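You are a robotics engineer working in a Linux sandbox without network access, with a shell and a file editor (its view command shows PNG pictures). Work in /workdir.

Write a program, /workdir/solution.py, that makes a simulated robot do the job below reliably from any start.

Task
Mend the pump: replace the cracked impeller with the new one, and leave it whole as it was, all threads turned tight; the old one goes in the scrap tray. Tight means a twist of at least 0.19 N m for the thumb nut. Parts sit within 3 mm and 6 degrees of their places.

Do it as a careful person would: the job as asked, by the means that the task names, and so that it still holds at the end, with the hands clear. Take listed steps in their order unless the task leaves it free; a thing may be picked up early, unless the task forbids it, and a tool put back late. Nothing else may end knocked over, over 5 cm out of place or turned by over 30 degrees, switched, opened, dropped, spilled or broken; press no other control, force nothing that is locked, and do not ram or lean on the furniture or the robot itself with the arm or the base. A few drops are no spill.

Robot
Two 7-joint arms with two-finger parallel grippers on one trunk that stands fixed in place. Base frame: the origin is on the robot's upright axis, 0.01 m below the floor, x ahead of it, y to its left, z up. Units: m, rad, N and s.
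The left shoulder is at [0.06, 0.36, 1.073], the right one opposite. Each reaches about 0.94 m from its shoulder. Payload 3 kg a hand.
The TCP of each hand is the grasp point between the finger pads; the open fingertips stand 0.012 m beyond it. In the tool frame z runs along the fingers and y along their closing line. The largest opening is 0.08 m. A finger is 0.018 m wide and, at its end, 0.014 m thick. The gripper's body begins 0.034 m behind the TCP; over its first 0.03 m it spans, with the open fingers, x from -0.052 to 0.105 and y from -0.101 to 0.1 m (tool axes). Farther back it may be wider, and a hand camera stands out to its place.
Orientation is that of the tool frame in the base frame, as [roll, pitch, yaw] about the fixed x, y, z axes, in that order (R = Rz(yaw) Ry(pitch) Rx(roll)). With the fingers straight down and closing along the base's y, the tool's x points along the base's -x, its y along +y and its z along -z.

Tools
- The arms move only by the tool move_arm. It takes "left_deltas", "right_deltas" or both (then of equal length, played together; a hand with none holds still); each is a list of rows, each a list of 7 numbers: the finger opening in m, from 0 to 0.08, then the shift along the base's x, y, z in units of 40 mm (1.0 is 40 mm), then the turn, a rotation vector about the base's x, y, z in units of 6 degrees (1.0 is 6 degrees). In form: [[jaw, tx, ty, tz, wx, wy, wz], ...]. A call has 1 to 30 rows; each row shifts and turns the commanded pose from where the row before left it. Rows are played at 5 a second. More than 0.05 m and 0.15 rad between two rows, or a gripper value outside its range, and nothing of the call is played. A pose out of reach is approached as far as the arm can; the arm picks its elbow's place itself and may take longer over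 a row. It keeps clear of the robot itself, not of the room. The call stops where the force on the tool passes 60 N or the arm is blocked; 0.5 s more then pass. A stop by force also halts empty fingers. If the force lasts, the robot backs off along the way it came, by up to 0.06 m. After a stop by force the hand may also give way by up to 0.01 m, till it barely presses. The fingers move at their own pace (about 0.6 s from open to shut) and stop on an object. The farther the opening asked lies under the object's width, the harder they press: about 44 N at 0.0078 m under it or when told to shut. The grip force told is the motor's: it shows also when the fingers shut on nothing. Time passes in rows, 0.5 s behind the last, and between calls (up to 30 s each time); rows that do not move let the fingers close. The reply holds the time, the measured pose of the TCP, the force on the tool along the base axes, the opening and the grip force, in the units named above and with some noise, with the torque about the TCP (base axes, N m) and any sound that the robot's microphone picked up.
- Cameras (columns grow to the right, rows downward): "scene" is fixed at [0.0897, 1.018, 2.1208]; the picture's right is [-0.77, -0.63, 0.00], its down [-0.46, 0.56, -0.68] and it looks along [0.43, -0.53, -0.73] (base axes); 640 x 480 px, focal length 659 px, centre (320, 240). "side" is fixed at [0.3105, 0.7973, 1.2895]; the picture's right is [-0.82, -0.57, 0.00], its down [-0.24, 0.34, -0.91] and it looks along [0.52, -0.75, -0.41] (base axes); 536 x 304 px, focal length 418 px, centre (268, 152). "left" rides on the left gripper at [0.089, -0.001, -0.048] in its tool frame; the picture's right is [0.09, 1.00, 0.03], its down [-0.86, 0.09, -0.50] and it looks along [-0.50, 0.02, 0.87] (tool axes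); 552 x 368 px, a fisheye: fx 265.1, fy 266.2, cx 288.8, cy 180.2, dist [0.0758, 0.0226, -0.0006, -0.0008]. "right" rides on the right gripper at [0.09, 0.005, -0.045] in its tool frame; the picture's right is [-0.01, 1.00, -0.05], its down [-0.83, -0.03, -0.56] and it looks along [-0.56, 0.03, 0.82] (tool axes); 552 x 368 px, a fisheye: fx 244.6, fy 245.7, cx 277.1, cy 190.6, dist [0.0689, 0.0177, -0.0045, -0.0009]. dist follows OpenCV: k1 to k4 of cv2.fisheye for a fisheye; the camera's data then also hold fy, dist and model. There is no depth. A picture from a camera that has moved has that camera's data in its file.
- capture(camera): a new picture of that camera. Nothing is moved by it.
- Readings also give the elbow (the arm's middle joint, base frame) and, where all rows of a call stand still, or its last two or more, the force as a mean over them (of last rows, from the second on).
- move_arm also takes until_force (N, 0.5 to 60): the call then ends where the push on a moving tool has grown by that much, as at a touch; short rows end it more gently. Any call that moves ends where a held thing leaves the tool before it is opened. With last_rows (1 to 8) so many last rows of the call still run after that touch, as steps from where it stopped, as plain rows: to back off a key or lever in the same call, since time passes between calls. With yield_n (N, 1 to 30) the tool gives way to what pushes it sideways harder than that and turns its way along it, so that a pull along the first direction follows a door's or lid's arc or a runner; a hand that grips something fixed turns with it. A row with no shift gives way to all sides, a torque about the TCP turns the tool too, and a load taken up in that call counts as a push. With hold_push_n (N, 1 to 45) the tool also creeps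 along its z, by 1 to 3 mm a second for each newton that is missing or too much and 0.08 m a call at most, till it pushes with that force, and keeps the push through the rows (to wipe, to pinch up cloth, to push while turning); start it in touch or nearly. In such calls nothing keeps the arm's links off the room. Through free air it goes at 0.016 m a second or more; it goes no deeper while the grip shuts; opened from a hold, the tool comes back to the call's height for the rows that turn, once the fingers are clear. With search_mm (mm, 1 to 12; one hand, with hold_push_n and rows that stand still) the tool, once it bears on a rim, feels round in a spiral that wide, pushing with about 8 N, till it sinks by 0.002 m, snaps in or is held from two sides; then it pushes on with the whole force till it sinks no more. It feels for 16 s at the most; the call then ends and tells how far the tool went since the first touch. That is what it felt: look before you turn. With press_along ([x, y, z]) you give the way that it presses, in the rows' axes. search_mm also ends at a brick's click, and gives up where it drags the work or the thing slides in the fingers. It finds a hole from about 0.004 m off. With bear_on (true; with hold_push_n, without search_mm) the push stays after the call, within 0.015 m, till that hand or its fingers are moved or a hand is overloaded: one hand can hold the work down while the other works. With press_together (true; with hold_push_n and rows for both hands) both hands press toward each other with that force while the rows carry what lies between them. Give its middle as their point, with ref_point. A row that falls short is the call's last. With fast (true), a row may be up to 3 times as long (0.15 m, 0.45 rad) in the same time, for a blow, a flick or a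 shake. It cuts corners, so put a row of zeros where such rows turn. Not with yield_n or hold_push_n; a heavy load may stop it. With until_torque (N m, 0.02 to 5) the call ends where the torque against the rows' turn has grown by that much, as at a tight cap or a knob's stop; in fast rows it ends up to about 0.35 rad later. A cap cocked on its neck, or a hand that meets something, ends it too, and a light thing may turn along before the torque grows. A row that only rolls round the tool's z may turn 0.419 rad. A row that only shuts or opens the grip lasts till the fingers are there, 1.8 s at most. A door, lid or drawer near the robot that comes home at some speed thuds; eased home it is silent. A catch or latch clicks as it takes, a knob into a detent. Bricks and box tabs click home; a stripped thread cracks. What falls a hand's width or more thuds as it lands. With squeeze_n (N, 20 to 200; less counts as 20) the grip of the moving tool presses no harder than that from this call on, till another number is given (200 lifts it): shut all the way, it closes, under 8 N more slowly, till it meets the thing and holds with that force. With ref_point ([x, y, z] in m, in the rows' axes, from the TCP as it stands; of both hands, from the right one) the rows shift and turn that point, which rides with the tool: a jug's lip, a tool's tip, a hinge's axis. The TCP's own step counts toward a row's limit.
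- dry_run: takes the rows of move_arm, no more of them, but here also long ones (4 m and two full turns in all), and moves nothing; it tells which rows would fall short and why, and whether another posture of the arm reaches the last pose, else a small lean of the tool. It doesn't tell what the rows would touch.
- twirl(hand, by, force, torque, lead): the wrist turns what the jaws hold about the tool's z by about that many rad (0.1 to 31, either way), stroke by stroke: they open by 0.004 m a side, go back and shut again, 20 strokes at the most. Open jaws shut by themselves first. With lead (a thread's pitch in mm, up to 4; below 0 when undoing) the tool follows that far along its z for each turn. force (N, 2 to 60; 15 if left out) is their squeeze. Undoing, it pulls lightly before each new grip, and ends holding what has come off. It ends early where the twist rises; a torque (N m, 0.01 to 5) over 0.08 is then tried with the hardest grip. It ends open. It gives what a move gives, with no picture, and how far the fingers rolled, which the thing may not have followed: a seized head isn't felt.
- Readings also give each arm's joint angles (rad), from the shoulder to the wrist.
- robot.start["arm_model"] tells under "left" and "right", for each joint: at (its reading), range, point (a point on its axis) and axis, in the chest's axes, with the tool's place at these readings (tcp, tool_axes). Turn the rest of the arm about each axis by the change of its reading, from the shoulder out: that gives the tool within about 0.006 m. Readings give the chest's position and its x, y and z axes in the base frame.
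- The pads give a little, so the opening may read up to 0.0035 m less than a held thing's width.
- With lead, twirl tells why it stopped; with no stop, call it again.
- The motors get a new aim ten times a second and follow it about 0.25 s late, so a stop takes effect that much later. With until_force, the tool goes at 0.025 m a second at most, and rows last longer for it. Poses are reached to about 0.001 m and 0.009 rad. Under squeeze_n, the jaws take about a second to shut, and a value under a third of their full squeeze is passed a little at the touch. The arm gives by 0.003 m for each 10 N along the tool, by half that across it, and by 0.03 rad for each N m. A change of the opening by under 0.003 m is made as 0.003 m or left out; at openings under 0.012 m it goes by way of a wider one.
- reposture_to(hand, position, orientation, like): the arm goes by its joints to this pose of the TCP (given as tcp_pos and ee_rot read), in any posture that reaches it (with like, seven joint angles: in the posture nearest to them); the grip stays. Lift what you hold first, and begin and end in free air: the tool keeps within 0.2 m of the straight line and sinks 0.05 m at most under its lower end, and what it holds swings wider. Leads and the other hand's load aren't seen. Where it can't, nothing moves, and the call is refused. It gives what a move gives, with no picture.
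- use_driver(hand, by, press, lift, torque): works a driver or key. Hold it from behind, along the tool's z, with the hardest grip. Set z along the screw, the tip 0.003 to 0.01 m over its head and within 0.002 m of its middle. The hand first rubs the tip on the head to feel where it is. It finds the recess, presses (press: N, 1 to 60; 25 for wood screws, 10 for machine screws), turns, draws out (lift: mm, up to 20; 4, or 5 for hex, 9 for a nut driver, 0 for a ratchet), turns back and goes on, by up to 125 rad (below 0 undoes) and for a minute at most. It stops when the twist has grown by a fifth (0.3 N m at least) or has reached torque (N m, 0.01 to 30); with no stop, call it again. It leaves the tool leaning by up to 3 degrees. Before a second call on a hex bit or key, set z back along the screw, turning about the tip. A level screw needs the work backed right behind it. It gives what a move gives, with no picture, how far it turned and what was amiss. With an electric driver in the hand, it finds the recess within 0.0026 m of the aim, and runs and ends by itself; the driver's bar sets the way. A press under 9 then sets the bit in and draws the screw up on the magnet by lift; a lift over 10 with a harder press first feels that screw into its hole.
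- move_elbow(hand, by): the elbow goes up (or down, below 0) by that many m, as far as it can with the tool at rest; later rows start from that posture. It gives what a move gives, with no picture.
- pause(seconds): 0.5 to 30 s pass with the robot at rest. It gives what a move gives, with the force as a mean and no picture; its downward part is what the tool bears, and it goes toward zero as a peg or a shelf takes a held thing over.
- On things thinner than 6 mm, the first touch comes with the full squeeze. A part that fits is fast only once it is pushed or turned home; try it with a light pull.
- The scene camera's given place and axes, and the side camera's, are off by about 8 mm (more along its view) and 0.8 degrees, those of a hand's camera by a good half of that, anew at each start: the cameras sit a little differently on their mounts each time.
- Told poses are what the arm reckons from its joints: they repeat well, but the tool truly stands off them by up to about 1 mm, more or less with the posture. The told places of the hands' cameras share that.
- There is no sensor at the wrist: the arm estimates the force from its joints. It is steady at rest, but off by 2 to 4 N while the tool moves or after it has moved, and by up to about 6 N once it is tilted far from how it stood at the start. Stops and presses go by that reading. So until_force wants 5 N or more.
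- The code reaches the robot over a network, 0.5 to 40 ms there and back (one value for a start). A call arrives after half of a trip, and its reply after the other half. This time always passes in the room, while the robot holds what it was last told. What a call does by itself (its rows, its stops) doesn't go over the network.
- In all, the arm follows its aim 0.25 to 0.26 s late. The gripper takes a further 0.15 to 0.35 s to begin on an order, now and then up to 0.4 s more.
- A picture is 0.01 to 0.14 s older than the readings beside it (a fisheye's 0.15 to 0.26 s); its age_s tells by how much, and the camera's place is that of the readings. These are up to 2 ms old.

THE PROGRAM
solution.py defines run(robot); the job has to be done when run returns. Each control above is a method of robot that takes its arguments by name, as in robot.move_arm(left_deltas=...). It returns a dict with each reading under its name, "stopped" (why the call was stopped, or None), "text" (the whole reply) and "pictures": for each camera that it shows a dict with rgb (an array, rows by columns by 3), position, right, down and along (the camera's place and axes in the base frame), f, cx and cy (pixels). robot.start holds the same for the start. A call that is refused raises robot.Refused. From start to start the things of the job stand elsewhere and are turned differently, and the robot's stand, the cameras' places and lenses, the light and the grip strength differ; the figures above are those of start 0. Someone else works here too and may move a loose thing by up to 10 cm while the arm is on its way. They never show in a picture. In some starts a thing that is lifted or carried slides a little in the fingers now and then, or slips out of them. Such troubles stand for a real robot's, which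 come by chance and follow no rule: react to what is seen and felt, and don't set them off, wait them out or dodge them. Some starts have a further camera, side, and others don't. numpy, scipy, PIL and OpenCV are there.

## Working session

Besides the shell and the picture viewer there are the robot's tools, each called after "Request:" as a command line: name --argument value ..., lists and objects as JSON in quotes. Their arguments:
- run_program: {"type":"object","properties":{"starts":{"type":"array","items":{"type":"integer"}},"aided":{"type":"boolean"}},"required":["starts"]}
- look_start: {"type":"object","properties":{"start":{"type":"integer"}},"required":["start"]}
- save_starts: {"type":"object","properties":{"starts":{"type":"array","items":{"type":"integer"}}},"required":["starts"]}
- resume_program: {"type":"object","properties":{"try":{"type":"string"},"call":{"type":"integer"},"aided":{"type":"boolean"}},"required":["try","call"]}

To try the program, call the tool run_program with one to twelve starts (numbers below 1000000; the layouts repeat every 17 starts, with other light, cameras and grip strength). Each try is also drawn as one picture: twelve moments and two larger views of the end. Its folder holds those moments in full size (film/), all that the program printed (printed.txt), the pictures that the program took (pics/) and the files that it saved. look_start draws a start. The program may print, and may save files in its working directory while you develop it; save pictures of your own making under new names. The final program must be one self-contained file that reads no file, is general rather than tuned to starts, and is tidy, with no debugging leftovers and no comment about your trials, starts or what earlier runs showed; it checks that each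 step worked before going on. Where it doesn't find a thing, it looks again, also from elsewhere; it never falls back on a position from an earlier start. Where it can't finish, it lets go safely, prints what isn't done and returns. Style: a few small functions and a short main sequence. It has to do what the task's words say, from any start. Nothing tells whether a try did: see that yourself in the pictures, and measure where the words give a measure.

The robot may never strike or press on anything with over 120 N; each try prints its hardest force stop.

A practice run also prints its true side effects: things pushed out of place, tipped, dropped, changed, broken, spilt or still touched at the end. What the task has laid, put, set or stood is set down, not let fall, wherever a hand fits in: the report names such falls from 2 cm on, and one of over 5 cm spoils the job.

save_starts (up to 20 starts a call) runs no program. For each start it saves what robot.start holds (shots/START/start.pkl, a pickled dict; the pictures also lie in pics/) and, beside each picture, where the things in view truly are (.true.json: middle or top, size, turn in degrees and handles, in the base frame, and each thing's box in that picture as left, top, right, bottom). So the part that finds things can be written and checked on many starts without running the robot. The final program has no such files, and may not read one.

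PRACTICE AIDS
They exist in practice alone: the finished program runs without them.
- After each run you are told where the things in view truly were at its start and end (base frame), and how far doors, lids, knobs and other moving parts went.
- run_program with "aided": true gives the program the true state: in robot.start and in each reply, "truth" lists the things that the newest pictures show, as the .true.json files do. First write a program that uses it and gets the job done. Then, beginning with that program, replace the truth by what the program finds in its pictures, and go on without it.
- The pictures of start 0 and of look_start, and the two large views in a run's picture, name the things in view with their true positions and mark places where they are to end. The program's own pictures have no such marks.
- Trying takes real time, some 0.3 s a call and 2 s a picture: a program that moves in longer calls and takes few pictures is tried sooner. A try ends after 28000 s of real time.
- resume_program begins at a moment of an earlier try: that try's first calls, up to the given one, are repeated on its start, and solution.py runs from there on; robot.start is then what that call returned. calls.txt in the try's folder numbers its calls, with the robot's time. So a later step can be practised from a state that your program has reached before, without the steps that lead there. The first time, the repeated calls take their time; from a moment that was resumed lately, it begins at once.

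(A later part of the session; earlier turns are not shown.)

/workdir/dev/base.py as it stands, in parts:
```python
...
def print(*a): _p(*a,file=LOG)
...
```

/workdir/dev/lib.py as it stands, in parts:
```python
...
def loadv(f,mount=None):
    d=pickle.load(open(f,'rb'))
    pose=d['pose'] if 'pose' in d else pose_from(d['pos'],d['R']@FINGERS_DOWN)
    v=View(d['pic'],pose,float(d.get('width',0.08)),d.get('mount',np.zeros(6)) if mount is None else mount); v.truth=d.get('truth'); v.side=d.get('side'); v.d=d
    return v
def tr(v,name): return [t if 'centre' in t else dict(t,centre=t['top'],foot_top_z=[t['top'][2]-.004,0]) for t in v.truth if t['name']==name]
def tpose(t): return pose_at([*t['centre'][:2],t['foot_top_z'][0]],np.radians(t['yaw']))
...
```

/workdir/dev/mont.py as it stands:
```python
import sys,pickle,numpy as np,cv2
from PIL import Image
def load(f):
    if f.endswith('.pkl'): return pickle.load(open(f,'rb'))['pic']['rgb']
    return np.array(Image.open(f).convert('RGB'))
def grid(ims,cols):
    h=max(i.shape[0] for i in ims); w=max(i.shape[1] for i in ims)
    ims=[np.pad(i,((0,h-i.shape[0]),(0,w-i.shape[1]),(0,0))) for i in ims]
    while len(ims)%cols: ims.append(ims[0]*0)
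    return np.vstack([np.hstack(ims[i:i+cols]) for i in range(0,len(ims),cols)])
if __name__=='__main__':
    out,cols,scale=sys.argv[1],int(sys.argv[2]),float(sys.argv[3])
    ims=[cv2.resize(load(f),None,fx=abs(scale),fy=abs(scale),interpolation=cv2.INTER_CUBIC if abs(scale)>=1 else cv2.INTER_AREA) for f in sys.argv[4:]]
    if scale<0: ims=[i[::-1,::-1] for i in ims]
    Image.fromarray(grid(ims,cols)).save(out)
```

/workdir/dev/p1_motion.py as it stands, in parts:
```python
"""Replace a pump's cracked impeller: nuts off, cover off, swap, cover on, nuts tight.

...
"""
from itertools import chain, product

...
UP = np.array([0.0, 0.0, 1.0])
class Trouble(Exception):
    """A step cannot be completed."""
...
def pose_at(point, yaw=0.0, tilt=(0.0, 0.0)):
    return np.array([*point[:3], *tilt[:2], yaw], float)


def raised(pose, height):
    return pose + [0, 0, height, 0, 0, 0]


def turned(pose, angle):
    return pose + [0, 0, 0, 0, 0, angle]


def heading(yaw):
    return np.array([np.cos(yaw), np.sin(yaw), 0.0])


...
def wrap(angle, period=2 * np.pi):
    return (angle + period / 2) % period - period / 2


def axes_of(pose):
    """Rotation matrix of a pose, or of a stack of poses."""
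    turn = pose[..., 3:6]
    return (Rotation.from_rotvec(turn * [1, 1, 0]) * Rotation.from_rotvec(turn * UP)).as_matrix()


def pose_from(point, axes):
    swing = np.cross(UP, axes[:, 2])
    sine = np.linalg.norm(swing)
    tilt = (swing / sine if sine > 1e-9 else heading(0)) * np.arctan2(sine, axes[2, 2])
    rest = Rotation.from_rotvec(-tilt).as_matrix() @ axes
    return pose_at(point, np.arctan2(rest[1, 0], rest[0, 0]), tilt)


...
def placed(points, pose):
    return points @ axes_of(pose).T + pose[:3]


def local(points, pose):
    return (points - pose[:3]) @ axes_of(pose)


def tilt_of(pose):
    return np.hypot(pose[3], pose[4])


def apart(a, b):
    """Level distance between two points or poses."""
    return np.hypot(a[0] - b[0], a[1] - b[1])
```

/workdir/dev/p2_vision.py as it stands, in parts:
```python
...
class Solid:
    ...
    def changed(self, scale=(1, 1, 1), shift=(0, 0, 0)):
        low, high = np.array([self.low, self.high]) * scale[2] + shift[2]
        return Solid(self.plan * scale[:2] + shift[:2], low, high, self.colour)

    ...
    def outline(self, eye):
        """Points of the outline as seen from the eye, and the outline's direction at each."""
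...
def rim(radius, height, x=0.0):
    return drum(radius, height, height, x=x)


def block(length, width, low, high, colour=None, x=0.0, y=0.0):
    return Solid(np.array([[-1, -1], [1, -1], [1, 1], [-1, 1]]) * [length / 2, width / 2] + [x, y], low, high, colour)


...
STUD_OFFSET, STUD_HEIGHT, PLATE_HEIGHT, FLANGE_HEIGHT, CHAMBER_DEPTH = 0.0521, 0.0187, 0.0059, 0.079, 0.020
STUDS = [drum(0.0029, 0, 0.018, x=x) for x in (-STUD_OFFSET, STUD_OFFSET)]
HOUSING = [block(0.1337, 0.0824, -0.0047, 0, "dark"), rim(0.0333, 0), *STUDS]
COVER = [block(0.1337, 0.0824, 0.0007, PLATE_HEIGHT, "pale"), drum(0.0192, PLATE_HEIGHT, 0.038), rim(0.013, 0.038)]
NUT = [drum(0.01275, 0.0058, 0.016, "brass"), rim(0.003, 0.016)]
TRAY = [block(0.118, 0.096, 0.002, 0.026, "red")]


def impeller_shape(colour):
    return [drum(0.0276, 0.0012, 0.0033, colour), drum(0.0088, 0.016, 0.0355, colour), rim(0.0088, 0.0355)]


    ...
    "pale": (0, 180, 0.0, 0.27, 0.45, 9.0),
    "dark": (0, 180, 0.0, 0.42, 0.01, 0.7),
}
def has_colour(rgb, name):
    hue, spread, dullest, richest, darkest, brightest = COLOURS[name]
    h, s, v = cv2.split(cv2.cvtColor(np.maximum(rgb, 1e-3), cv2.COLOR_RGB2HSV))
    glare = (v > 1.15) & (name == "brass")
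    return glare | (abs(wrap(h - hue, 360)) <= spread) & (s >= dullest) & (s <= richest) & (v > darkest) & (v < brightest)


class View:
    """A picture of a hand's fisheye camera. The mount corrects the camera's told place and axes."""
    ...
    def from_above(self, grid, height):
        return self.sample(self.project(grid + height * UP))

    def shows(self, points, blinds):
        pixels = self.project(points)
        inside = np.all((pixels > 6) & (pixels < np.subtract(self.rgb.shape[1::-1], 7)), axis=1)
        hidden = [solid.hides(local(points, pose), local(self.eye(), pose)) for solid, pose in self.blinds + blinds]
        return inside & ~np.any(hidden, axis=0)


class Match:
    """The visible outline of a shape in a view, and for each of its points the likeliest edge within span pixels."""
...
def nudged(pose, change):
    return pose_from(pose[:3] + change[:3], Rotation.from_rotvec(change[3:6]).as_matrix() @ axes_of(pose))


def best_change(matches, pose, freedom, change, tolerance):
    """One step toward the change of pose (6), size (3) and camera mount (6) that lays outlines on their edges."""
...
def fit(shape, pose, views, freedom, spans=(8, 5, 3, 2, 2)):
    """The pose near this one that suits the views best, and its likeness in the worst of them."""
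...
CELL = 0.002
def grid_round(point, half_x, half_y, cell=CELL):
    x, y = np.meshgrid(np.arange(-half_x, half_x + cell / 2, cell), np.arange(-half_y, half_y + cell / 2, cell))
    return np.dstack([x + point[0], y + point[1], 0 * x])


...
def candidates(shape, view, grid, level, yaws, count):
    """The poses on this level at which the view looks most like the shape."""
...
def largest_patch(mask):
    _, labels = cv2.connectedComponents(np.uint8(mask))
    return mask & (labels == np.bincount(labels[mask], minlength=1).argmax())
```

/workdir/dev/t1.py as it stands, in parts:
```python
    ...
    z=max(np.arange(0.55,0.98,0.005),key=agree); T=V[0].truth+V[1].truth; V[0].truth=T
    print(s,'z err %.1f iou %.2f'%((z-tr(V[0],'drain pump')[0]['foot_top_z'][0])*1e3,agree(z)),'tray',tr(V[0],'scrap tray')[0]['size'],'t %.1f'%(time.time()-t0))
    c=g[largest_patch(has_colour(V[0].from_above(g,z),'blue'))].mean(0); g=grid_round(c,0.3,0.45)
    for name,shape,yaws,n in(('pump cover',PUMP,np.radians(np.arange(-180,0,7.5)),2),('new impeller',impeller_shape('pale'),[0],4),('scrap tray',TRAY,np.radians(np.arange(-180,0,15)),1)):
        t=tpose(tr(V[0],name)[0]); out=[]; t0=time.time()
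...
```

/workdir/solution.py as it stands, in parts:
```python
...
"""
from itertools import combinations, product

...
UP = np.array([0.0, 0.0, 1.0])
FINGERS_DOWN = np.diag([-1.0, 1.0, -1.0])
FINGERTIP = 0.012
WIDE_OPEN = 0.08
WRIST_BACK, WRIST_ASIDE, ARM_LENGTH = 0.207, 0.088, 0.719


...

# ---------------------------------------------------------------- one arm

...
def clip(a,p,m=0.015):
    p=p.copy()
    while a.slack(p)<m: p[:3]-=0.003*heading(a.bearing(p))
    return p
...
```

View /workdir/v/a.png

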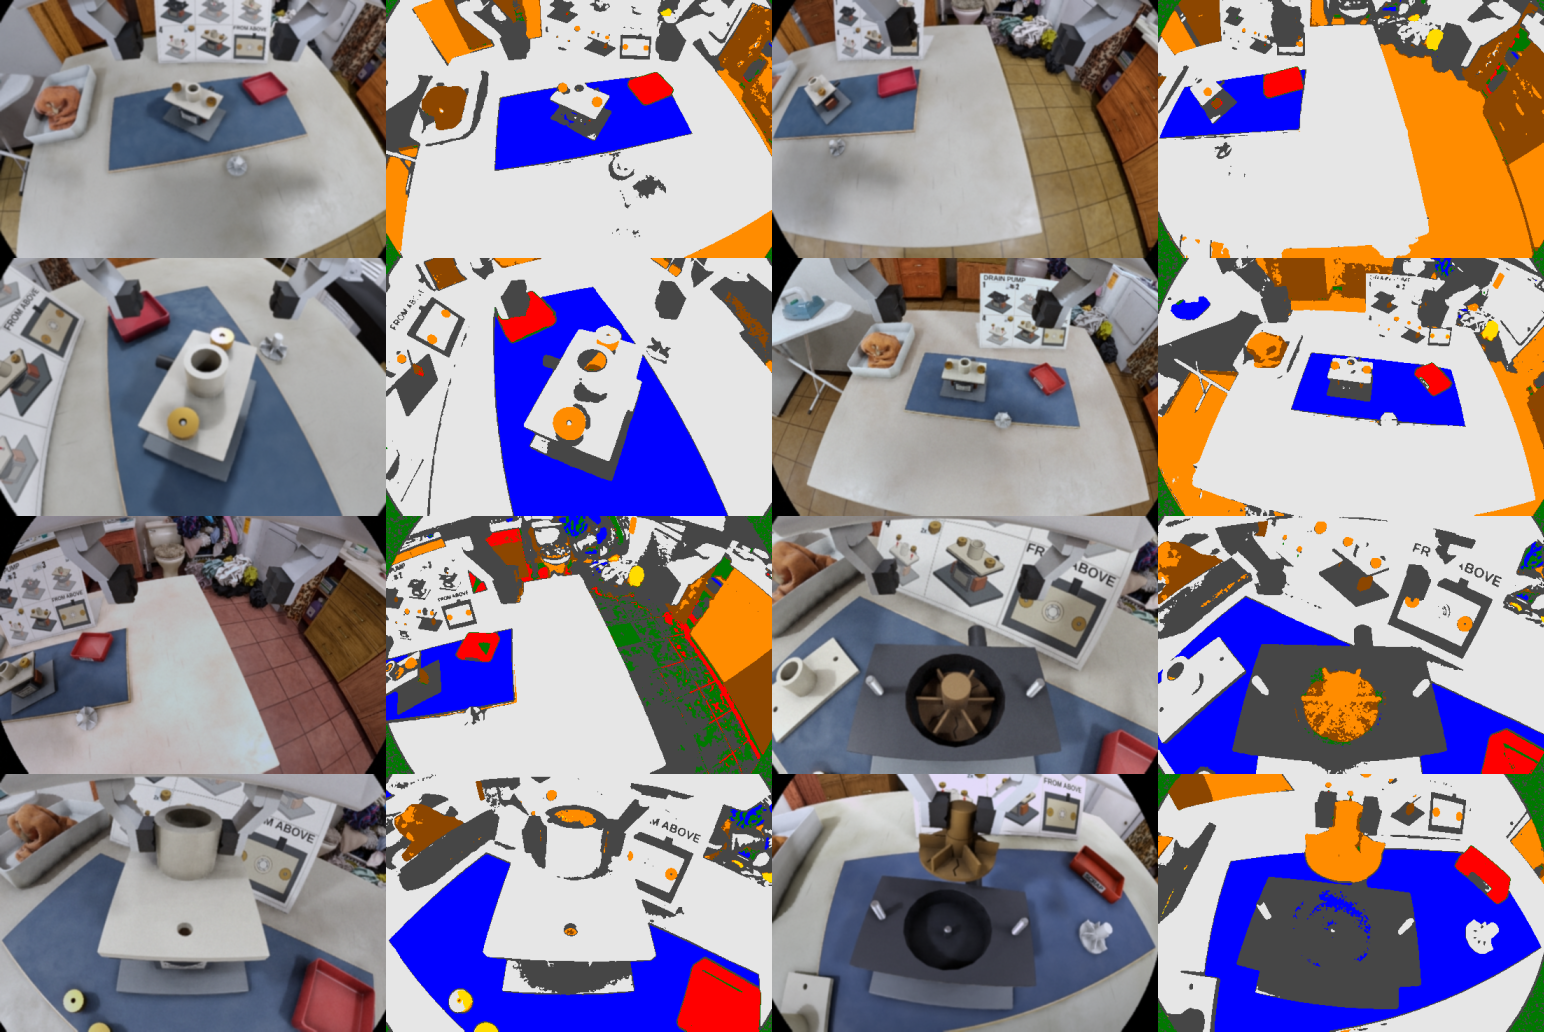

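```bash
cd /workdir && python - <<'E'
s=open('dev/p1_motion.py').read()
i=s.index("# ---------------------------------------------------------------- one arm")
open('dev/p1_motion.py','w').write(s[:i].rstrip()+"\n")
s=open('dev/p1_motion.py').read()
s=s.replace("from itertools import combinations, product","from itertools import chain, product")
s=s.replace('''FINGERS_DOWN = np.diag([-1.0, 1.0, -1.0])
FINGERTIP = 0.012
WIDE_OPEN = 0.08
WRIST_BACK, WRIST_ASIDE, ARM_LENGTH = 0.207, 0.088, 0.719
''','')
s=s.replace('''def heading(''','''def turned(pose, angle):
    return pose + [0, 0, 0, 0, 0, angle]


def heading(''')
open('dev/p1_motion.py','w').write(s)
s=open('dev/p2_vision.py').read()
s=s.replace('''    return (abs(wrap(h - hue, 360)) <= spread) & (s >= dullest) & (s <= richest) & (v > darkest + 0.002) & (v < brightest)
''','''    glare = (v > 1.15) & (name == "brass")
    return glare | (abs(wrap(h - hue, 360)) <= spread) & (s >= dullest) & (s <= richest) & (v > darkest) & (v < brightest)
''').replace('"dark": (0, 180, 0.0, 0.42, 0.0, 0.7)','"dark": (0, 180, 0.0, 0.42, 0.01, 0.7)')
open('dev/p2_vision.py','w').write(s)
E
cat > dev/p3_arm.py <<'E'


# ---------------------------------------------------------------- one arm

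FINGERS_DOWN = np.diag([-1.0, 1.0, -1.0])
FINGERTIP, WIDE_OPEN, HARDEST, TOUCH = 0.012, 0.08, 200, 6
WRIST_BACK, WRIST_ASIDE, ARM_LENGTH = 0.207, 0.088, 0.719


class Arm:
    def __init__(self, robot, side):
        self.robot, self.side = robot, side
        model = robot.start["arm_model"][side]
        self.shoulder = np.add(robot.start["chest position"], model["point"][0])
        self.mid_roll = np.mean(model["range"][6]) * np.sign(model["axis"][6][2])
        self.mount = np.zeros(6)
        self.reply = robot.start
        self.aim, self.jaw = self.pose, WIDE_OPEN
        self.load, self.hold = None, None

    def read(self, name):
        return np.array(self.reply[f"{self.side}_{name}"])

    @property
    def pose(self):
        axes = Rotation.from_euler("xyz", self.read("ee_rot")).as_matrix() @ FINGERS_DOWN
        return self.unwound(pose_from(self.read("tcp_pos"), axes))

    def station(self, ahead, inward, yaw=0.0):
        """A pose high above the table, told from the shoulder."""
        side = -np.sign(self.shoulder[1])
        return pose_at(self.shoulder + [ahead, inward * side, 0.09], yaw * side)

    def bearing(self, point):
        return np.arctan2(point[1] - self.shoulder[1], point[0] - self.shoulder[0])

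    def roll(self, pose):
        """How far the last joint is from the middle of its range."""
        return wrap(pose[5] - self.bearing(pose) - self.mid_roll)

    def unwound(self, pose):
        return pose_at(pose, self.bearing(pose) + self.mid_roll + self.roll(pose), pose[3:5])

    def slack(self, pose):
        """Reach that is left at this pose."""
        back = axes_of(pose)[:, 2]
        flange = pose[:3] + WRIST_BACK * back - self.shoulder
        return ARM_LENGTH - np.hypot(np.linalg.norm(np.cross(flange, back)) - WRIST_ASIDE, flange @ back)

    def within_reach(self, pose):
        for _ in range(3):
            pose = pose + pose_at(heading(self.bearing(pose)) * min(self.slack(pose) - 0.005, 0))
        return pose

    def play(self, stops, **options):
        """Run through (jaw, pose) stops, a row each. Tells whether it was stopped early."""
        for first in range(0, len(stops), 30):
            rows = []
            for jaw, pose in stops[first:first + 30]:
                shift = np.round(pose[:3], 4) - np.round(self.aim[:3], 4)
                turn = Rotation.from_matrix(axes_of(pose) @ axes_of(self.aim).T).as_rotvec()
                rows.append([float(v) for v in (jaw, *shift / 0.04, *turn / np.radians(6))])
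                self.jaw, self.aim = jaw, pose
            self.reply = self.robot.move_arm(**{f"{self.side}_deltas": rows}, **options)
            if self.reply["stopped"] or "out of reach" in self.reply["text"] or "search_mm" in options:
                self.aim = self.pose
                return True
        return False

    def move(self, *goals, step=0.035, **options):
        stops, start = [], self.aim
        for goal in map(self.unwound, goals):
            rows = max(np.linalg.norm((goal - start)[:3]) / step, np.linalg.norm((goal - start)[3:]) / 0.13, 1)
            stops += [(self.jaw, pose) for pose in (*np.linspace(start, goal, int(np.ceil(rows)) + 1)[1:], goal)]
            start = goal
        return self.play(stops, **options)

    def travel(self, goal, ceiling):
        """Up to the ceiling, across, and down to the goal."""
        corners = [raised(pose, max(ceiling - pose[2], 0)) for pose in (self.aim, goal)] + [goal]
        if self.move(*map(self.within_reach, corners)) and self.reply["stopped"]:
            raise Trouble(f"the {self.side} arm was stopped on its way")

    def settle(self, goal):
        """Move to the goal and take out what the joints fall short by."""
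        self.move(goal, step=0.01)
        for _ in range(4):
            miss = self.unwound(goal) - self.pose
            if np.linalg.norm(miss * [1, 1, 0.3, 0.02, 0.02, 0.02]) < 0.00035:
                break
            self.move(self.aim + 0.7 * miss)

    def lower(self, height, beyond):
        """Go down to a touch and tell how far above the height it came. An early touch is tried twice."""
        for _ in range(2):
            self.move(raised(self.aim, height - beyond - self.aim[2]), step=0.002, until_force=TOUCH)
            if self.pose[2] < height + 0.002:
                break
        return self.pose[2] - height

    def grip(self, jaw):
        self.play([(jaw, self.aim)], squeeze_n=HARDEST)

    def holds(self, part):
        return abs(self.read("width") - part.grip_width + 0.001) < 0.004

    def look(self):
        picture = self.robot.capture(camera=self.side)["pictures"][self.side]
        return View(picture, self.pose, float(self.read("width")), self.mount)
E
cat > dev/p4_bench.py <<'E'


# ---------------------------------------------------------------- the workplace

LOOKOUTS = [(0.54, 0.12, 0.0), (0.5, 0.42, 0.2), (0.68, 0.1, 0.9), (0.4, 0.2, 0.0), (0.55, 0.42, -0.9)]
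SURE, MAYBE = 0.5, 0.25
YAWS = np.radians(np.arange(-180, 180, 15))


class Part:
    """A thing on the bench. Its seat is its place on the housing while it is mounted there."""

    def __init__(self, name, shape, grip_width=0.0, grip_height=0.0, seat=None):
        self.name, self.shape, self.grip_width, self.grip_height = name, shape, grip_width, grip_height
        self.seat, self.pose = seat, None
        self.round = len(shape[0].plan) > 4

    def resize(self, scale):
        self.shape = [solid.changed(scale) for solid in self.shape]
        self.grip_width, self.grip_height = self.grip_width * scale[0], self.grip_height * scale[2]
        self.seat = None if self.seat is None else self.seat * scale

    @property
    def radius(self):
        return np.linalg.norm(self.shape[0].plan[0])


class Bench:
    """What is known of the workplace. The first arm is the one that works on the pump."""

    def __init__(self, robot):
        self.arms = [Arm(robot, "left"), Arm(robot, "right")]
        self.board, self.board_half, self.scale = None, None, np.ones(3)
        self.pump, self.tray = Part("pump", HOUSING), Part("scrap tray", TRAY)
        self.cover = Part("cover", COVER, 0.0384, 0.03, 0 * UP)
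        self.nuts = [Part("nut", NUT, 0.0255, 0.016, np.array([x, 0, PLATE_HEIGHT])) for x in (-STUD_OFFSET, STUD_OFFSET)]
        self.old = Part("cracked impeller", impeller_shape("brown"), 0.0176, 0.0335, -CHAMBER_DEPTH * UP)
        self.new = Part("new impeller", impeller_shape("pale"), 0.0176, 0.0335)
        self.pump_parts = [self.cover, *self.nuts, self.old, self.new]

    @property
    def ceiling(self):
        """The height at which a hand and its load pass over everything on the board."""
        return self.arms[0].station(0, 0)[2] if self.board is None else self.board[2] + 0.15 * self.scale[2]

    def call(self, arm):
        """Make room for this arm by parking the other."""
        for other in self.arms:
            if other is not arm and apart(other.aim, other.station(0.36, -0.12)) > 0.02:
                other.travel(other.station(0.36, -0.12), self.ceiling)
        return arm

    def shape_of(self, part):
        if part is not self.pump or self.cover.seat is None:
            return part.shape
        nuts = [solid.changed(shift=nut.seat) for nut in self.nuts if nut.seat is not None for solid in nut.shape]
        return self.cover.shape + nuts

    def loose(self, but=None):
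        return [p for p in (*self.pump_parts, self.tray) if p.seat is None and p.pose is not None and p is not but]

    def gap(self, points, part):
        """How far the points are from the box round a thing."""
        corners = np.vstack([solid.corners for solid in self.shape_of(part)])
        if part is self.pump:
            corners = np.vstack([corners, PUMP_BASE * self.scale])
        inner = local(points, part.pose)
        return np.linalg.norm(inner - np.clip(inner, corners.min(axis=0), corners.max(axis=0)), axis=-1)

    def off_board(self, points):
        """How far the points lie outside the board's edge; below 0 within it."""
        return np.max(abs(local(points, self.board)[..., :2]) - self.board_half, axis=-1)

    def floor(self, points):
        return self.board[2] - BOARD_THICKNESS * (self.off_board(points) > 0)


def overviews(bench, arms):
    for lookout, arm in product(LOOKOUTS, arms):
        bench.call(arm).travel(arm.station(*lookout), bench.ceiling)
        yield arm.look()


def outline_board(bench, views, levels):
    """The blue board lies at the level where the views agree best on its outline."""
    grid = grid_round([0.75, 0], 0.45, 0.8, 0.005)

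    def patches(level):
        return [largest_patch(has_colour(view.from_above(grid, level), "blue")) for view in views]

    def agreement(level):
        masks = patches(level)
        return np.all(masks, axis=0).sum() / (np.any(masks, axis=0).sum() + 100)

    level = max(levels, key=agreement)
    if agreement(level) > 0.25:
        middle, sides, angle = cv2.minAreaRect(np.float32(grid[np.any(patches(level), axis=0)][:, :2]))
        yaw = wrap(angle + 90 * (sides[0] > sides[1]), 180)
        bench.board, bench.board_half = pose_at([*middle, level], np.radians(yaw)), np.sort(sides) / 2


def sightings(bench, part, view, levels, grid=None):
    """(pose, likeness) of what looks like the thing in this view, the best first."""
    if grid is None:
        grid = grid_round(bench.board[:3] - [0.08, 0, 0], *(bench.board_half + [0.14, 0.12]))
    shape, yaws = bench.shape_of(part), [0] if part.round else np.radians(np.arange(-180, 0, 7.5))
    poses = [pose for level in levels for pose in candidates(shape, view, grid, level, yaws, 8 if part.round else 2)
             if local(pose[:3], bench.board)[0] < bench.board_half[0] + 0.03
             and all(apart(pose, other.pose) > 0.015 for other in bench.loose(but=part) if other.name == part.name)]
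    found = [fit(shape, pose, [view], [0.01, 0.01, 0.008, 0.1 * part.round, 0.1 * part.round, 0.1], (5, 3, 2))
             for pose in poses]
    return sorted([sighting for sighting in found if sighting[1] > MAYBE], key=lambda sighting: -sighting[1])


def survey(bench):
    """Find the board and the pump from high above, and give the pump to the nearer arm."""
    views = []
    for view in overviews(bench, bench.arms[::-1]):
        views = [*views[-1:], view]
        if len(views) == 2:
            outline_board(bench, views, np.arange(0.55, 0.95, 0.005))
        if bench.board is not None:
            levels = bench.board[2] + FLANGE_HEIGHT + np.array([-0.025, 0, 0.025])
            grid = grid_round(bench.board, *(bench.board_half + 0.05))
            found = [sighting for each in views for sighting in sightings(bench, bench.pump, each, levels, grid)]
            pose, likeness = max(found + [(None, 0)], key=lambda sighting: sighting[1])
            if likeness > SURE:
                bench.pump.pose = pose_at([*pose[:2], levels[1]], pose[5])
                bench.arms.sort(key=lambda arm: apart(arm.shoulder, pose))
                return
    raise Trouble("the pump can't be found")


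def matches_round_pump(bench, arm):
    """The pump's edges in pictures from several sides."""
    pump, shape, matches = bench.pump, bench.shape_of(bench.pump), []
    side, narrow = np.sign(arm.mid_roll), 1.0 if arm is bench.arms[0] else 0.4
    for turn, aside, height in ((0.2, 0, 0.16), (-0.8, 0.03, 0.1), (0.3, -0.04, 0.1), (1.3, 0, 0.09), (2.1, 0, 0.14)):
        yaw = arm.bearing(pump.pose) + turn * side * narrow
        goal = pose_at(pump.pose[:3] + aside * heading(yaw + np.pi / 2) + height * UP, yaw)
        bench.call(arm).travel(goal, bench.ceiling)
        view = arm.look()
        levels, grid = pump.pose[2] + np.array([-0.02, 0, 0.02]), grid_round(pump.pose, 0.12, 0.12)
        for pose, likeness in sightings(bench, pump, view, levels, grid)[:1]:
            if likeness > SURE:
                matches.append(Match(view, shape, turned(pose, np.pi * (np.cos(pose[5] - pump.pose[5]) < 0)), 3))
    if len(matches) < 3:
        raise Trouble("the pump can't be seen well enough")
    return matches


def calibrate(bench, arm, freedom):
    """Work out how the camera sits on the hand, and the pump's pose and size as far as they are free."""
    pump, shape, change = bench.pump, bench.shape_of(bench.pump), np.zeros(15)
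    matches = matches_round_pump(bench, arm)
    for tolerances in ((30, 15, 8, 4, 2, 1), (1, 0.5), (0.5, 0.5)):
        for tolerance in tolerances:
            change = best_change(matches, pump.pose, [*freedom, *[0.005] * 3, *[0.008] * 3], change, tolerance)
        resized = [solid.changed(1 + change[6:9]) for solid in shape]
        matches = [Match(match.view.remounted(change[9:]), resized, nudged(pump.pose, change), 2.5).undone(change)
                   for match in matches]
    return change
E
```

```text
(no output)
```

```bash
cd /workdir && python - <<'E'
s=open('dev/p4_bench.py').read()
s=s[:s.index("def calibrate(")]
s=s.replace('''    def call(self, arm):''','''    def resize(self, scale):
        self.scale = self.scale * scale
        for part in (self.pump, *self.pump_parts):
            part.resize(scale)

    def call(self, arm):''')
s+='''def calibrate(bench, arm, freedom):
    """Work out how the camera sits on the hand, and the pump's pose and size as far as they are free."""
    pump, matches = bench.pump, matches_round_pump(bench, arm)
    for tolerances in ((30, 15, 8, 4, 2, 1), (1, 0.5), (0.5, 0.5)):
        change = np.zeros(15)
        for tolerance in tolerances:
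            change = best_change(matches, pump.pose, [*freedom, *[0.005] * 3, *[0.008] * 3], change, tolerance)
        pump.pose = nudged(pump.pose, change)
        bench.resize(1 + np.array([change[6:8].mean(), change[6:8].mean(), change[8]]))
        arm.mount += change[9:]
        matches = [Match(match.view, bench.shape_of(pump), pump.pose, 2.5) for match in matches]
    if min(match.likeness() for match in matches) < SURE:
        raise Trouble("the pictures of the pump don't agree")


def feel_height(bench, arm):
    """Touch the top of the cover's tube, which tells how high the camera sits on the hand."""
    pump = bench.pump
    top = pose_at(pump.pose[:3] + (bench.cover.shape[1].high + FINGERTIP) * UP, arm.bearing(pump.pose))
    arm.jaw = 0.02
    arm.travel(raised(top, 0.025), bench.ceiling)
    error = arm.lower(top[2], 0.018)
    if not -0.016 < error < 0.018:
        raise Trouble("the pump isn't felt where it was seen")
    arm.mount[2] += error
    pump.pose = raised(pump.pose, error)


def take_stock(bench):
    """Find and measure the pump, then note where the board and the loose things are."""
    survey(bench)
    arm = bench.arms[0]
    calibrate(bench, arm, [0.05, 0.05, 0.05, 0, 0, 0.3, 0.1, 0.1, 0.1])
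    feel_height(bench, arm)
    bench.board[2] = bench.pump.pose[2] - FLANGE_HEIGHT * bench.scale[2]
    arm.jaw = WIDE_OPEN
    arm.travel(pose_at(bench.board[:3] + [-0.06, 0, 0.3]), bench.ceiling)
    outline_board(bench, [arm.look()], [bench.board[2]])
    for part in (bench.new, bench.tray):
        locate(bench, arm, part)


def guesses(bench, arm, part):
    """Where the thing may be: where it last was, then wherever something like it shows."""
    if part.pose is not None:
        yield part.pose
    levels = [part.pose[2]] if part is bench.pump else [bench.board[2] - BOARD_THICKNESS / 2]
    for view in chain([arm.look()], overviews(bench, [arm])):
        yield from (pose for pose, _ in sightings(bench, part, view, levels)[:2])


def recognised(bench, part, pose, views):
    """Tells whether the thing is seen near this pose, and notes exactly where."""
    shape = bench.shape_of(part)
    if part is bench.pump:
        found = [fit(shape, pose_at([*pose[:2], part.pose[2]], pose[5]), views, [0.005, 0.005, 0, 0, 0, 0.05])]
    elif part is bench.tray:
        found = [tray_outline(bench, pose, views[-1])]
    else:
        starts = [pose, pose_at([*pose[:2], bench.floor(pose[:3])], pose[5])]
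        found = [fit(shape, start, views, [0.005, 0.005, 0.003, 0.06, 0.06, 0.1], (5, 3, 2, 2)) for start in starts]
    pose, likeness = max(found, key=lambda sighting: sighting[1])
    if likeness > SURE:
        part.pose = pose
    return likeness > SURE


def tray_outline(bench, pose, view):
    """Fit the tray's length and width along with its pose."""
    pose = pose_at([*pose[:2], bench.floor(pose[:3])], pose[5])
    change = np.zeros(15)
    for span in (16, 10, 6):
        change = best_change([Match(view, TRAY, nudged(pose, change), 16)], pose,
                             [0.01, 0.01, 0, 0, 0, 0.1, 0.06, 0.06], change, span / 3)
    bench.tray.shape = [solid.changed(1 + change[6:9]) for solid in TRAY]
    return fit(bench.tray.shape, nudged(pose, change), [view], [0.005, 0.005, 0.001, 0.02, 0.02, 0.05])


def locate(bench, arm, part, yaw=None):
    """Look at a thing from above, searching for it if need be. Returns the view that shows it."""
    bench.call(arm)
    for pose in guesses(bench, arm, part):
        arm.travel(pose_at([*pose[:2], bench.ceiling + 0.01], arm.bearing(pose) if yaw is None else yaw), bench.ceiling)
        view = arm.look()
        if recognised(bench, part, pose, [view]):
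            return view
    raise Trouble(f"the {part.name} can't be found")
'''
open('dev/p4_bench.py','w').write(s)
s=open('dev/p2_vision.py').read()
s=s.replace('''STUDS = [drum''','''BOARD_THICKNESS, TRAY_FLOOR = 0.01, 0.004
PUMP_BASE = np.array([[-0.079, -0.06, -FLANGE_HEIGHT], [0.079, 0.07, -FLANGE_HEIGHT]])
STUDS = [drum''')
open('dev/p2_vision.py','w').write(s)
E
cat > dev/t3.py <<'E'
# offline: survey + calibrate + recognise on run 010 pictures
from lib import *
import lib,time
np.set_printoptions(precision=1)
M=pickle.load(open('dev/mounts.pkl','rb'))
class R: pass
for s in map(int,sys.argv[1:]):
    r=R(); r.start=pickle.load(open(f'shots/{s}/start.pkl','rb')); b=Bench(r); d=f'runs/010_start{s}/'
    for a in b.arms:
        a.travel=lambda *k:None; a.q=[d+f'survey_{a.side}.pkl']+[d+f'pump{k}.pkl' for k in(0,1,1,2,3)]
        a.look=lambda a=a:loadv(a.q.pop(0),a.mount)
    t0=time.time(); survey(b); a=b.arms[0]; v=loadv(d+'pump0.pkl'); t=tpose(tr(v,'pump cover')[0])
    if a.side!=v.side: b.arms.reverse(); a=b.arms[0]
    print(s,'survey',(b.pump.pose-t)*1e3,'board',b.board_half*2e3,'t %.1f'%(time.time()-t0)); t0=time.time()
    calibrate(b,a,[0.05, 0.05, 0.05, 0, 0, 0.3, 0.1, 0.1, 0.1])
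    e=t[2]-b.pump.pose[2]; a.mount[2]+=e; b.pump.pose[2]+=e; b.board[2]=t[2]-FLANGE_HEIGHT*b.scale[2]
    print('   cal',(b.pump.pose-t)*1e3,'dmount',(a.mount-M[s][1])*1e3,'scale%',(b.scale[1:]-M[s][2:])*100,'boardz %.1f'%((b.board[2]-tr(v,'drain pump')[0]['foot_top_z'][0])*1e3),'t %.1f'%(time.time()-t0))
    v=loadv(d+f'survey_{a.side}.pkl',a.mount); outline_board(b,[v],[b.board[2]])
    for part,f in((b.new,'imp0'),(b.tray,'tray0')):
        w=loadv(d+f+'.pkl',a.mount); T=tr(w,part.name)[0]; t=tpose(T); S=sightings(b,part,v,[b.board[2]-.005])
        out=['%.0f:%.2f'%(apart(p,t)*1e3,l) for p,l in S]
        if S and w.side==a.side:
            ok=recognised(b,part,S[0][0],[w]); out+=[ok]
            if ok: out+=[(placed(.018*UP,part.pose)-T['centre'])*1e3,'tilt %.1f/%s'%(np.degrees(tilt_of(part.pose)),T.get('tilt')),'%.2f'%Match(w,part.shape,part.pose,3).likeness()]
        print('  ',part.name,*out)
E
(OMP_NUM_THREADS=1 python dev/t3.py 0 1 2 3 4 5 > /tmp/a.txt 2>&1 &  OMP_NUM_THREADS=1 python dev/t3.py 7 8 10 12 13 16 >/tmp/b.txt 2>&1; wait; cat /tmp/a.txt /tmp/b.txt)
```

```text
0 survey [ -1.5  -1.1  -1.    0.    0.  -19.6] board [260.  595.7] t 7.3
   cal [  0.4   0.8   0.    0.    0.  -15. ] dmount [ -0.5   1.1   0.3  -1.   -1.2 -10.5] scale% [0.3 0. ] boardz -0.0 t 6.8
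   new impeller 3:0.71 336:0.29 True [-0.3  1.   0.2] tilt 0.2/0 0.77
   scrap tray 5:0.80 20:0.42
1 survey [ 1.2  2.7 -8.   0.   0.  -5. ] board [251.8 579.5] t 7.4
   cal [ 0.   0.2  0.   0.   0.  -5.1] dmount [-0.3 -0.3 -0.2  0.3 -1.6  2.9] scale% [-0.  -0.4] boardz 0.3 t 7.4
   new impeller 2:0.74 252:0.39 True [ 0.5 -0.5  0.2] tilt 0.1/0 0.78
   scrap tray 8:0.44 False
2 survey [14.3  4.5 22.   0.   0.  15.1] board [243.2 552.8] t 8.3
Traceback (most recent call last):
  File "/workdir/dev/t3.py", line 15, in <module>
    calibrate(b,a,[0.05, 0.05, 0.05, 0, 0, 0.3, 0.1, 0.1, 0.1])
    ~~~~~~~~~^^^^^^^^^^^^^^^^^^^^^^^^^^^^^^^^^^^^^^^^^^^^^^^^^^
  File "/workdir/dev/p4_bench.py", line 159, in calibrate
    pump, matches = bench.pump, matches_round_pump(bench, arm)
                                ~~~~~~~~~~~~~~~~~~^^^^^^^^^^^^
  File "/workdir/dev/p4_bench.py", line 153, in matches_round_pump
    raise Trouble("the pump can't be seen well enough")
lib.Trouble: the pump can't be seen well enough
7 survey [-23.1 -13.2   0.    0.    0.    5.9] board [253.4 598.9] t 7.6
   cal [ 0.6 -0.8  0.   0.   0.   2.5] dmount [ 0.4  0.  -0.1  0.1  1.3 -0.4] scale% [-0.2  0.5] boardz 0.4 t 6.9
   new impeller 2:0.77 421:0.33 True [ 0.1 -1.4 -1.3] tilt 0.2/0 0.72
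   scrap tray 5:0.82 15:0.41 True [ 3.8 -0.5 13.4] tilt 0.1/None 0.87
8 survey [-14.7  17.1   0.    0.    0.  -11.2] board [263.  591.8] t 8.1
Traceback (most recent call last):
  File "/workdir/dev/t3.py", line 15, in <module>
    calibrate(b,a,[0.05, 0.05, 0.05, 0, 0, 0.3, 0.1, 0.1, 0.1])
    ~~~~~~~~~^^^^^^^^^^^^^^^^^^^^^^^^^^^^^^^^^^^^^^^^^^^^^^^^^^
  File "/workdir/dev/p4_bench.py", line 159, in calibrate
    pump, matches = bench.pump, matches_round_pump(bench, arm)
                                ~~~~~~~~~~~~~~~~~~^^^^^^^^^^^^
  File "/workdir/dev/p4_bench.py", line 153, in matches_round_pump
    raise Trouble("the pump can't be seen well enough")
lib.Trouble: the pump can't be seen well enough
```

```bash
cd /workdir && python - <<'E'
s=open('dev/p4_bench.py').read()
def sub(a,b,new):
    global s
    i=s.index(a); j=s.index(b,i); s=s[:i]+new+s[j:]
sub("def outline_board(","def survey(",'''def outline_board(bench, views, levels):
    """The blue board lies at the level where the views agree best on its outline."""
    grid = grid_round([0.75, 0], 0.45, 0.8, 0.005)

    def patches(level):
        images = [view.from_above(grid, level) for view in views]
        masks = [largest_patch(has_colour(image, "blue")) for image in images]
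        either = np.any(masks, axis=0)
        return np.all(masks, axis=0).sum() / (np.sum(either & (np.min(images, axis=(0, 3)) > 0.03)) + 100), level, either

    agreement, level, mask = max(map(patches, levels), key=lambda result: result[0])
    if agreement > 0.25:
        bench.board, bench.board_half = rectangle(grid[mask], level)


def tray_sightings(bench, view, grid):
    """The tray stands where it is red from the board up to the rim."""
    mask = largest_patch(np.all([has_colour(view.from_above(grid, bench.board[2] + height), "red")
                                 for height in (TRAY_FLOOR, TRAY_HEIGHT)], axis=0))
    if mask.sum() * CELL ** 2 < 0.003:
        return []
    pose, half = rectangle(grid[mask], bench.floor(grid[mask].mean(axis=0)))
    bench.tray.shape = [block(*2 * half, 0, TRAY_HEIGHT)]
    return [(pose, mask.sum() * CELL ** 2 / np.prod(2 * half))]


def sightings(bench, part, view, levels, grid=None, yaws=np.radians(np.arange(-180, 0, 7.5))):
    """(pose, likeness) of what looks like the thing in this view, the best first."""
    if grid is None:
        grid = grid_round(bench.board[:3] - [0.08, 0, 0], *(bench.board_half + [0.16, 0.14]))
    if part is bench.tray:
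        return tray_sightings(bench, view, grid)
    shape, (yaws, count, tilt) = bench.shape_of(part), ([0], 8, 0.1) if part.round else (yaws, 2, 0)
    poses = [pose for level in levels for pose in candidates(shape, view, grid, level, yaws, count)
             if local(pose[:3], bench.board)[0] < bench.board_half[0] + 0.03
             and all(apart(pose, other.pose) > 0.015 for other in bench.loose(but=part) if other.name == part.name)]
    found = [fit(shape, pose, [view], [0.01, 0.01, 0.012, tilt, tilt, 0.1], (5, 3, 2)) for pose in poses]
    return sorted([sighting for sighting in found if sighting[1] > MAYBE], key=lambda sighting: -sighting[1])


''')
sub("def tray_outline(","def locate(","")
s=s.replace('''        found = [tray_outline(bench, pose, views[-1])]
''','''        found = [sighting for sighting in sightings(bench, part, views[-1], []) if apart(sighting[0], pose) < 0.03]
''').replace('''    pose, likeness = max(found, key=lambda sighting: sighting[1])
    if likeness > SURE:
        part''','''    pose, likeness = likeliest(found)
    if likeness > SURE:
        part''').replace("max(found + [(None, 0)], key=lambda sighting: sighting[1])","likeliest(found)")
sub("        levels, grid = pump.pose[2] + np.array([-0.02","    if len(matches) < 3",'''        pose, likeness = likeliest(sightings(bench, pump, view, pump.pose[2] + np.linspace(-0.04, 0.04, 9),
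                                             grid_round(pump.pose, 0.12, 0.12), pump.pose[5] + np.array([-0.06, 0, 0.06])))
        if likeness > SURE:
            matches.append(Match(view, shape, pose, 3))
''')
s=s.replace('Part("scrap tray", TRAY)','Part("scrap tray", [block(0.1, 0.1, 0, TRAY_HEIGHT)])')
open('dev/p4_bench.py','w').write(s)
s=open('dev/p2_vision.py').read()
s=s.replace('TRAY = [block(0.118, 0.096, 0.002, 0.026, "red")]\n','').replace("BOARD_THICKNESS, TRAY_FLOOR = 0.01, 0.004","BOARD_THICKNESS, TRAY_FLOOR, TRAY_HEIGHT = 0.01, 0.004, 0.026")
s+='''

def rectangle(points, level):
    """Pose and half sides of the least rectangle round the points, with x along its short side."""
    middle, sides, angle = cv2.minAreaRect(np.float32(points[:, :2]))
    return pose_at([*middle, level], np.radians(wrap(angle + 90 * (sides[0] > sides[1]), 180))), np.sort(sides) / 2


def likeliest(found):
    return max(found, key=lambda sighting: sighting[1], default=(None, 0))
'''
open('dev/p2_vision.py','w').write(s)
s=open('dev/t3.py').read()
s=s.replace("'%.2f'%Match(w,part.shape,part.pose,3).likeness()]","'%.2f'%Match(w,part.shape,part.pose,3).likeness() if part is b.new else (part.shape[0].plan[2]*2e3,T['size'])]")
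s=s.replace("if S and w.side==a.side:","if w.side!=a.side: w.mount=np.zeros(6); S=sightings(b,part,w,[b.board[2]-.005])\n        if S:")
open('dev/t3.py','w').write(s)
E
(OMP_NUM_THREADS=1 python dev/t3.py 0 1 2 3 4 5 > /tmp/a.txt 2>&1 &  OMP_NUM_THREADS=1 python dev/t3.py 7 8 10 12 13 16 >/tmp/b.txt 2>&1; wait; cat /tmp/a.txt /tmp/b.txt)
```

```text
0 survey [ -1.3  -1.1  -1.    0.    0.  -20.2] board [260.  595.7] t 8.2
   cal [  0.4   0.8   0.    0.    0.  -15.2] dmount [ -0.4   1.1   0.2  -0.8  -1.1 -10.5] scale% [ 0.3 -0. ] boardz 0.0 t 4.1
   new impeller 4:0.72 336:0.29 True [-0.2  1.   0.2] tilt 0.3/0 0.76
   scrap tray 6:0.96 True [-5.   1.5 14. ] tilt 0.0/None (array([ 92.6, 119.3]), [0.122, 0.094])
1 survey [-0.7  2.3 -8.   0.   0.  -4.9] board [251.8 579.5] t 7.6
   cal [ 0.   0.2  0.   0.   0.  -5.1] dmount [-0.3 -0.3 -0.1  0.4 -1.7  2.9] scale% [ 0.  -0.4] boardz 0.3 t 3.9
   new impeller 2:0.76 252:0.38 True [ 0.4 -0.4  0.4] tilt 0.2/0 0.79
   scrap tray 2:0.95 True [-0.   0.6 14.3] tilt 0.0/None (array([ 92.6, 109.1]), [0.105, 0.09])
2 survey [15.5  4.6 22.   0.   0.  14.8] board [243.2 552.8] t 6.6
   cal [-0.3  0.4  0.   0.   0.  16.9] dmount [-0.5 -0.7  0.5 -0.3 -1.   8.1] scale% [ 0.4 -0.2] boardz 0.1 t 3.4
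   new impeller 1:0.73 288:0.30 True [ 0.3  0.  -1.2] tilt 0.4/0 0.71
   scrap tray 5:0.98 True [-2.9  2.9 14.1] tilt 0.0/None (array([ 93., 119.]), [0.12, 0.093])
3 survey [-15.8   3.1  -3.    0.    0.   -5.8] board [255.8 591. ] t 7.8
   cal [-0.2  0.1  0.   0.   0.  -6.1] dmount [ 0.1  0.3 -0.  -0.5 -0.2 -2.7] scale% [-0.1  0.3] boardz 0.8 t 4.0
   new impeller 8:0.40 False
   scrap tray 2:0.92 True [ 2.4 -1.  14.8] tilt 0.0/None (array([ 88.5, 124.5]), [0.121, 0.087])
4 survey [ 9.4 -7.9  5.   0.   0.   7.8] board [246.1 582.9] t 7.5
   cal [-0.3 -0.8  0.   0.   0.  -0.5] dmount [-0.2 -0.1  1.   1.1  1.2 -0.8] scale% [0.4 1. ] boardz -0.4 t 3.7
   new impeller 4:0.68 True [-0.4 -2.7 -4.7] tilt 0.3/0 0.76
   scrap tray 3:0.94 True [-3.2 -4.1 13.6] tilt 0.0/None (array([ 86.9, 120.8]), [0.121, 0.088])
5 survey [ 3.   2.5 -4.   0.   0.  -5.2] board [261.5 586.3] t 7.9
   cal [-0.   0.2  0.   0.   0.   2.3] dmount [ 0.3 -0.8 -0.2  0.3  0.9  8.4] scale% [-0.2 -0. ] boardz 0.8 t 4.5
   new impeller 3:0.74 True [-0.8 -1.2 -8. ] tilt 0.4/0 0.82
   scrap tray 5:0.98 True [-5.2 -2.1 13.8] tilt 0.0/None (array([ 88. , 105.9]), [0.107, 0.088])
7 survey [-23.  -13.2   0.    0.    0.    6.7] board [253.4 598.9] t 8.0
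   cal [ 0.6 -0.8  0.   0.   0.   2.5] dmount [ 0.3  0.  -0.   0.2  1.1 -0.4] scale% [-0.2  0.5] boardz 0.4 t 4.2
   new impeller 3:0.79 421:0.33 True [ 0.  -1.3 -1.2] tilt 0.4/0 0.72
   scrap tray 1:0.98 True [ 0.6 -0.6 13.4] tilt 0.0/None (array([ 96.5, 119.7]), [0.115, 0.09])
8 survey [-15.4  18.    0.    0.    0.  -11.4] board [263.  591.8] t 7.7
   cal [0.4 0.1 0.  0.  0.  1.6] dmount [ 0.2 -0.2  0.1 -1.9  1.6  5.6] scale% [ 0.  -0.2] boardz -0.4 t 3.9
   new impeller 1:0.78 285:0.32 True [ 0.7 -0.  -1.2] tilt 0.2/0 0.81
   scrap tray 1:0.98 True [-1.  -0.6 14.6] tilt 0.0/None (array([ 93.7, 113.2]), [0.11, 0.091])
10 survey [10.2  6.5 -2.   0.   0.  -8.9] board [267.5 586. ] t 7.7
   cal [  0.4  -1.4   0.    0.    0.  -10.5] dmount [ 0.7  0.6 -0.7 -0.4  1.4 -5.6] scale% [-0.6 -0.2] boardz -0.0 t 3.8
   new impeller 3:0.63 299:0.36 True [ 0.5 -1.5 -0.2] tilt 0.1/0 0.85
   scrap tray 6:0.95 True [-4.  -2.2 14. ] tilt 0.0/None (array([ 91. , 114.4]), [0.114, 0.088])
12 survey [-14.4   0.8  -9.    0.    0.    5.1] board [260.1 584.8] t 7.5
   cal [0.7 0.3 0.  0.  0.  3.3] dmount [ 0.1  0.6 -0.1  0.8 -0.4 -8.7] scale% [-0.1  0.2] boardz -0.4 t 3.9
   new impeller 4:0.54 281:0.31 True [ 1.1 -0.5 -1.7] tilt 11.0/11 0.80
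   scrap tray 0:0.92 True [-0.2  0.5 13.6] tilt 0.0/None (array([ 92. , 116.7]), [0.112, 0.09])
13 survey [-12.6   2.7  13.    0.    0.    1.4] board [259.  587.7] t 7.3
   cal [0.7 0.4 0.  0.  0.  3.4] dmount [-0.  -0.4  0.3  0.1  0.9  4.4] scale% [ 0.2 -0.1] boardz 0.5 t 3.8
   new impeller 3:0.68 True [-0.7  3.4  3.7] tilt 0.5/0 0.76
   scrap tray 4:0.89 True [ 1.   3.9 14.5] tilt 0.0/None (array([ 92.5, 121.8]), [0.116, 0.088])
16 survey [ 4.9 -5.8 12.   0.   0.   6.3] board [264.6 583.7] t 7.7
   cal [ 0.2 -0.7  0.   0.   0.   1.1] dmount [-0.4  0.4  0.3  0.6 -1.2 -5.9] scale% [0.3 0.1] boardz -0.3 t 4.0
   new impeller 4:0.71 276:0.33 True [ 0.  -1.3 -1.1] tilt 0.1/0 0.80
   scrap tray 2:0.88 True [ 2.2  2.2 12.7] tilt 0.0/None (array([ 96.1, 122.8]), [0.112, 0.089])
```

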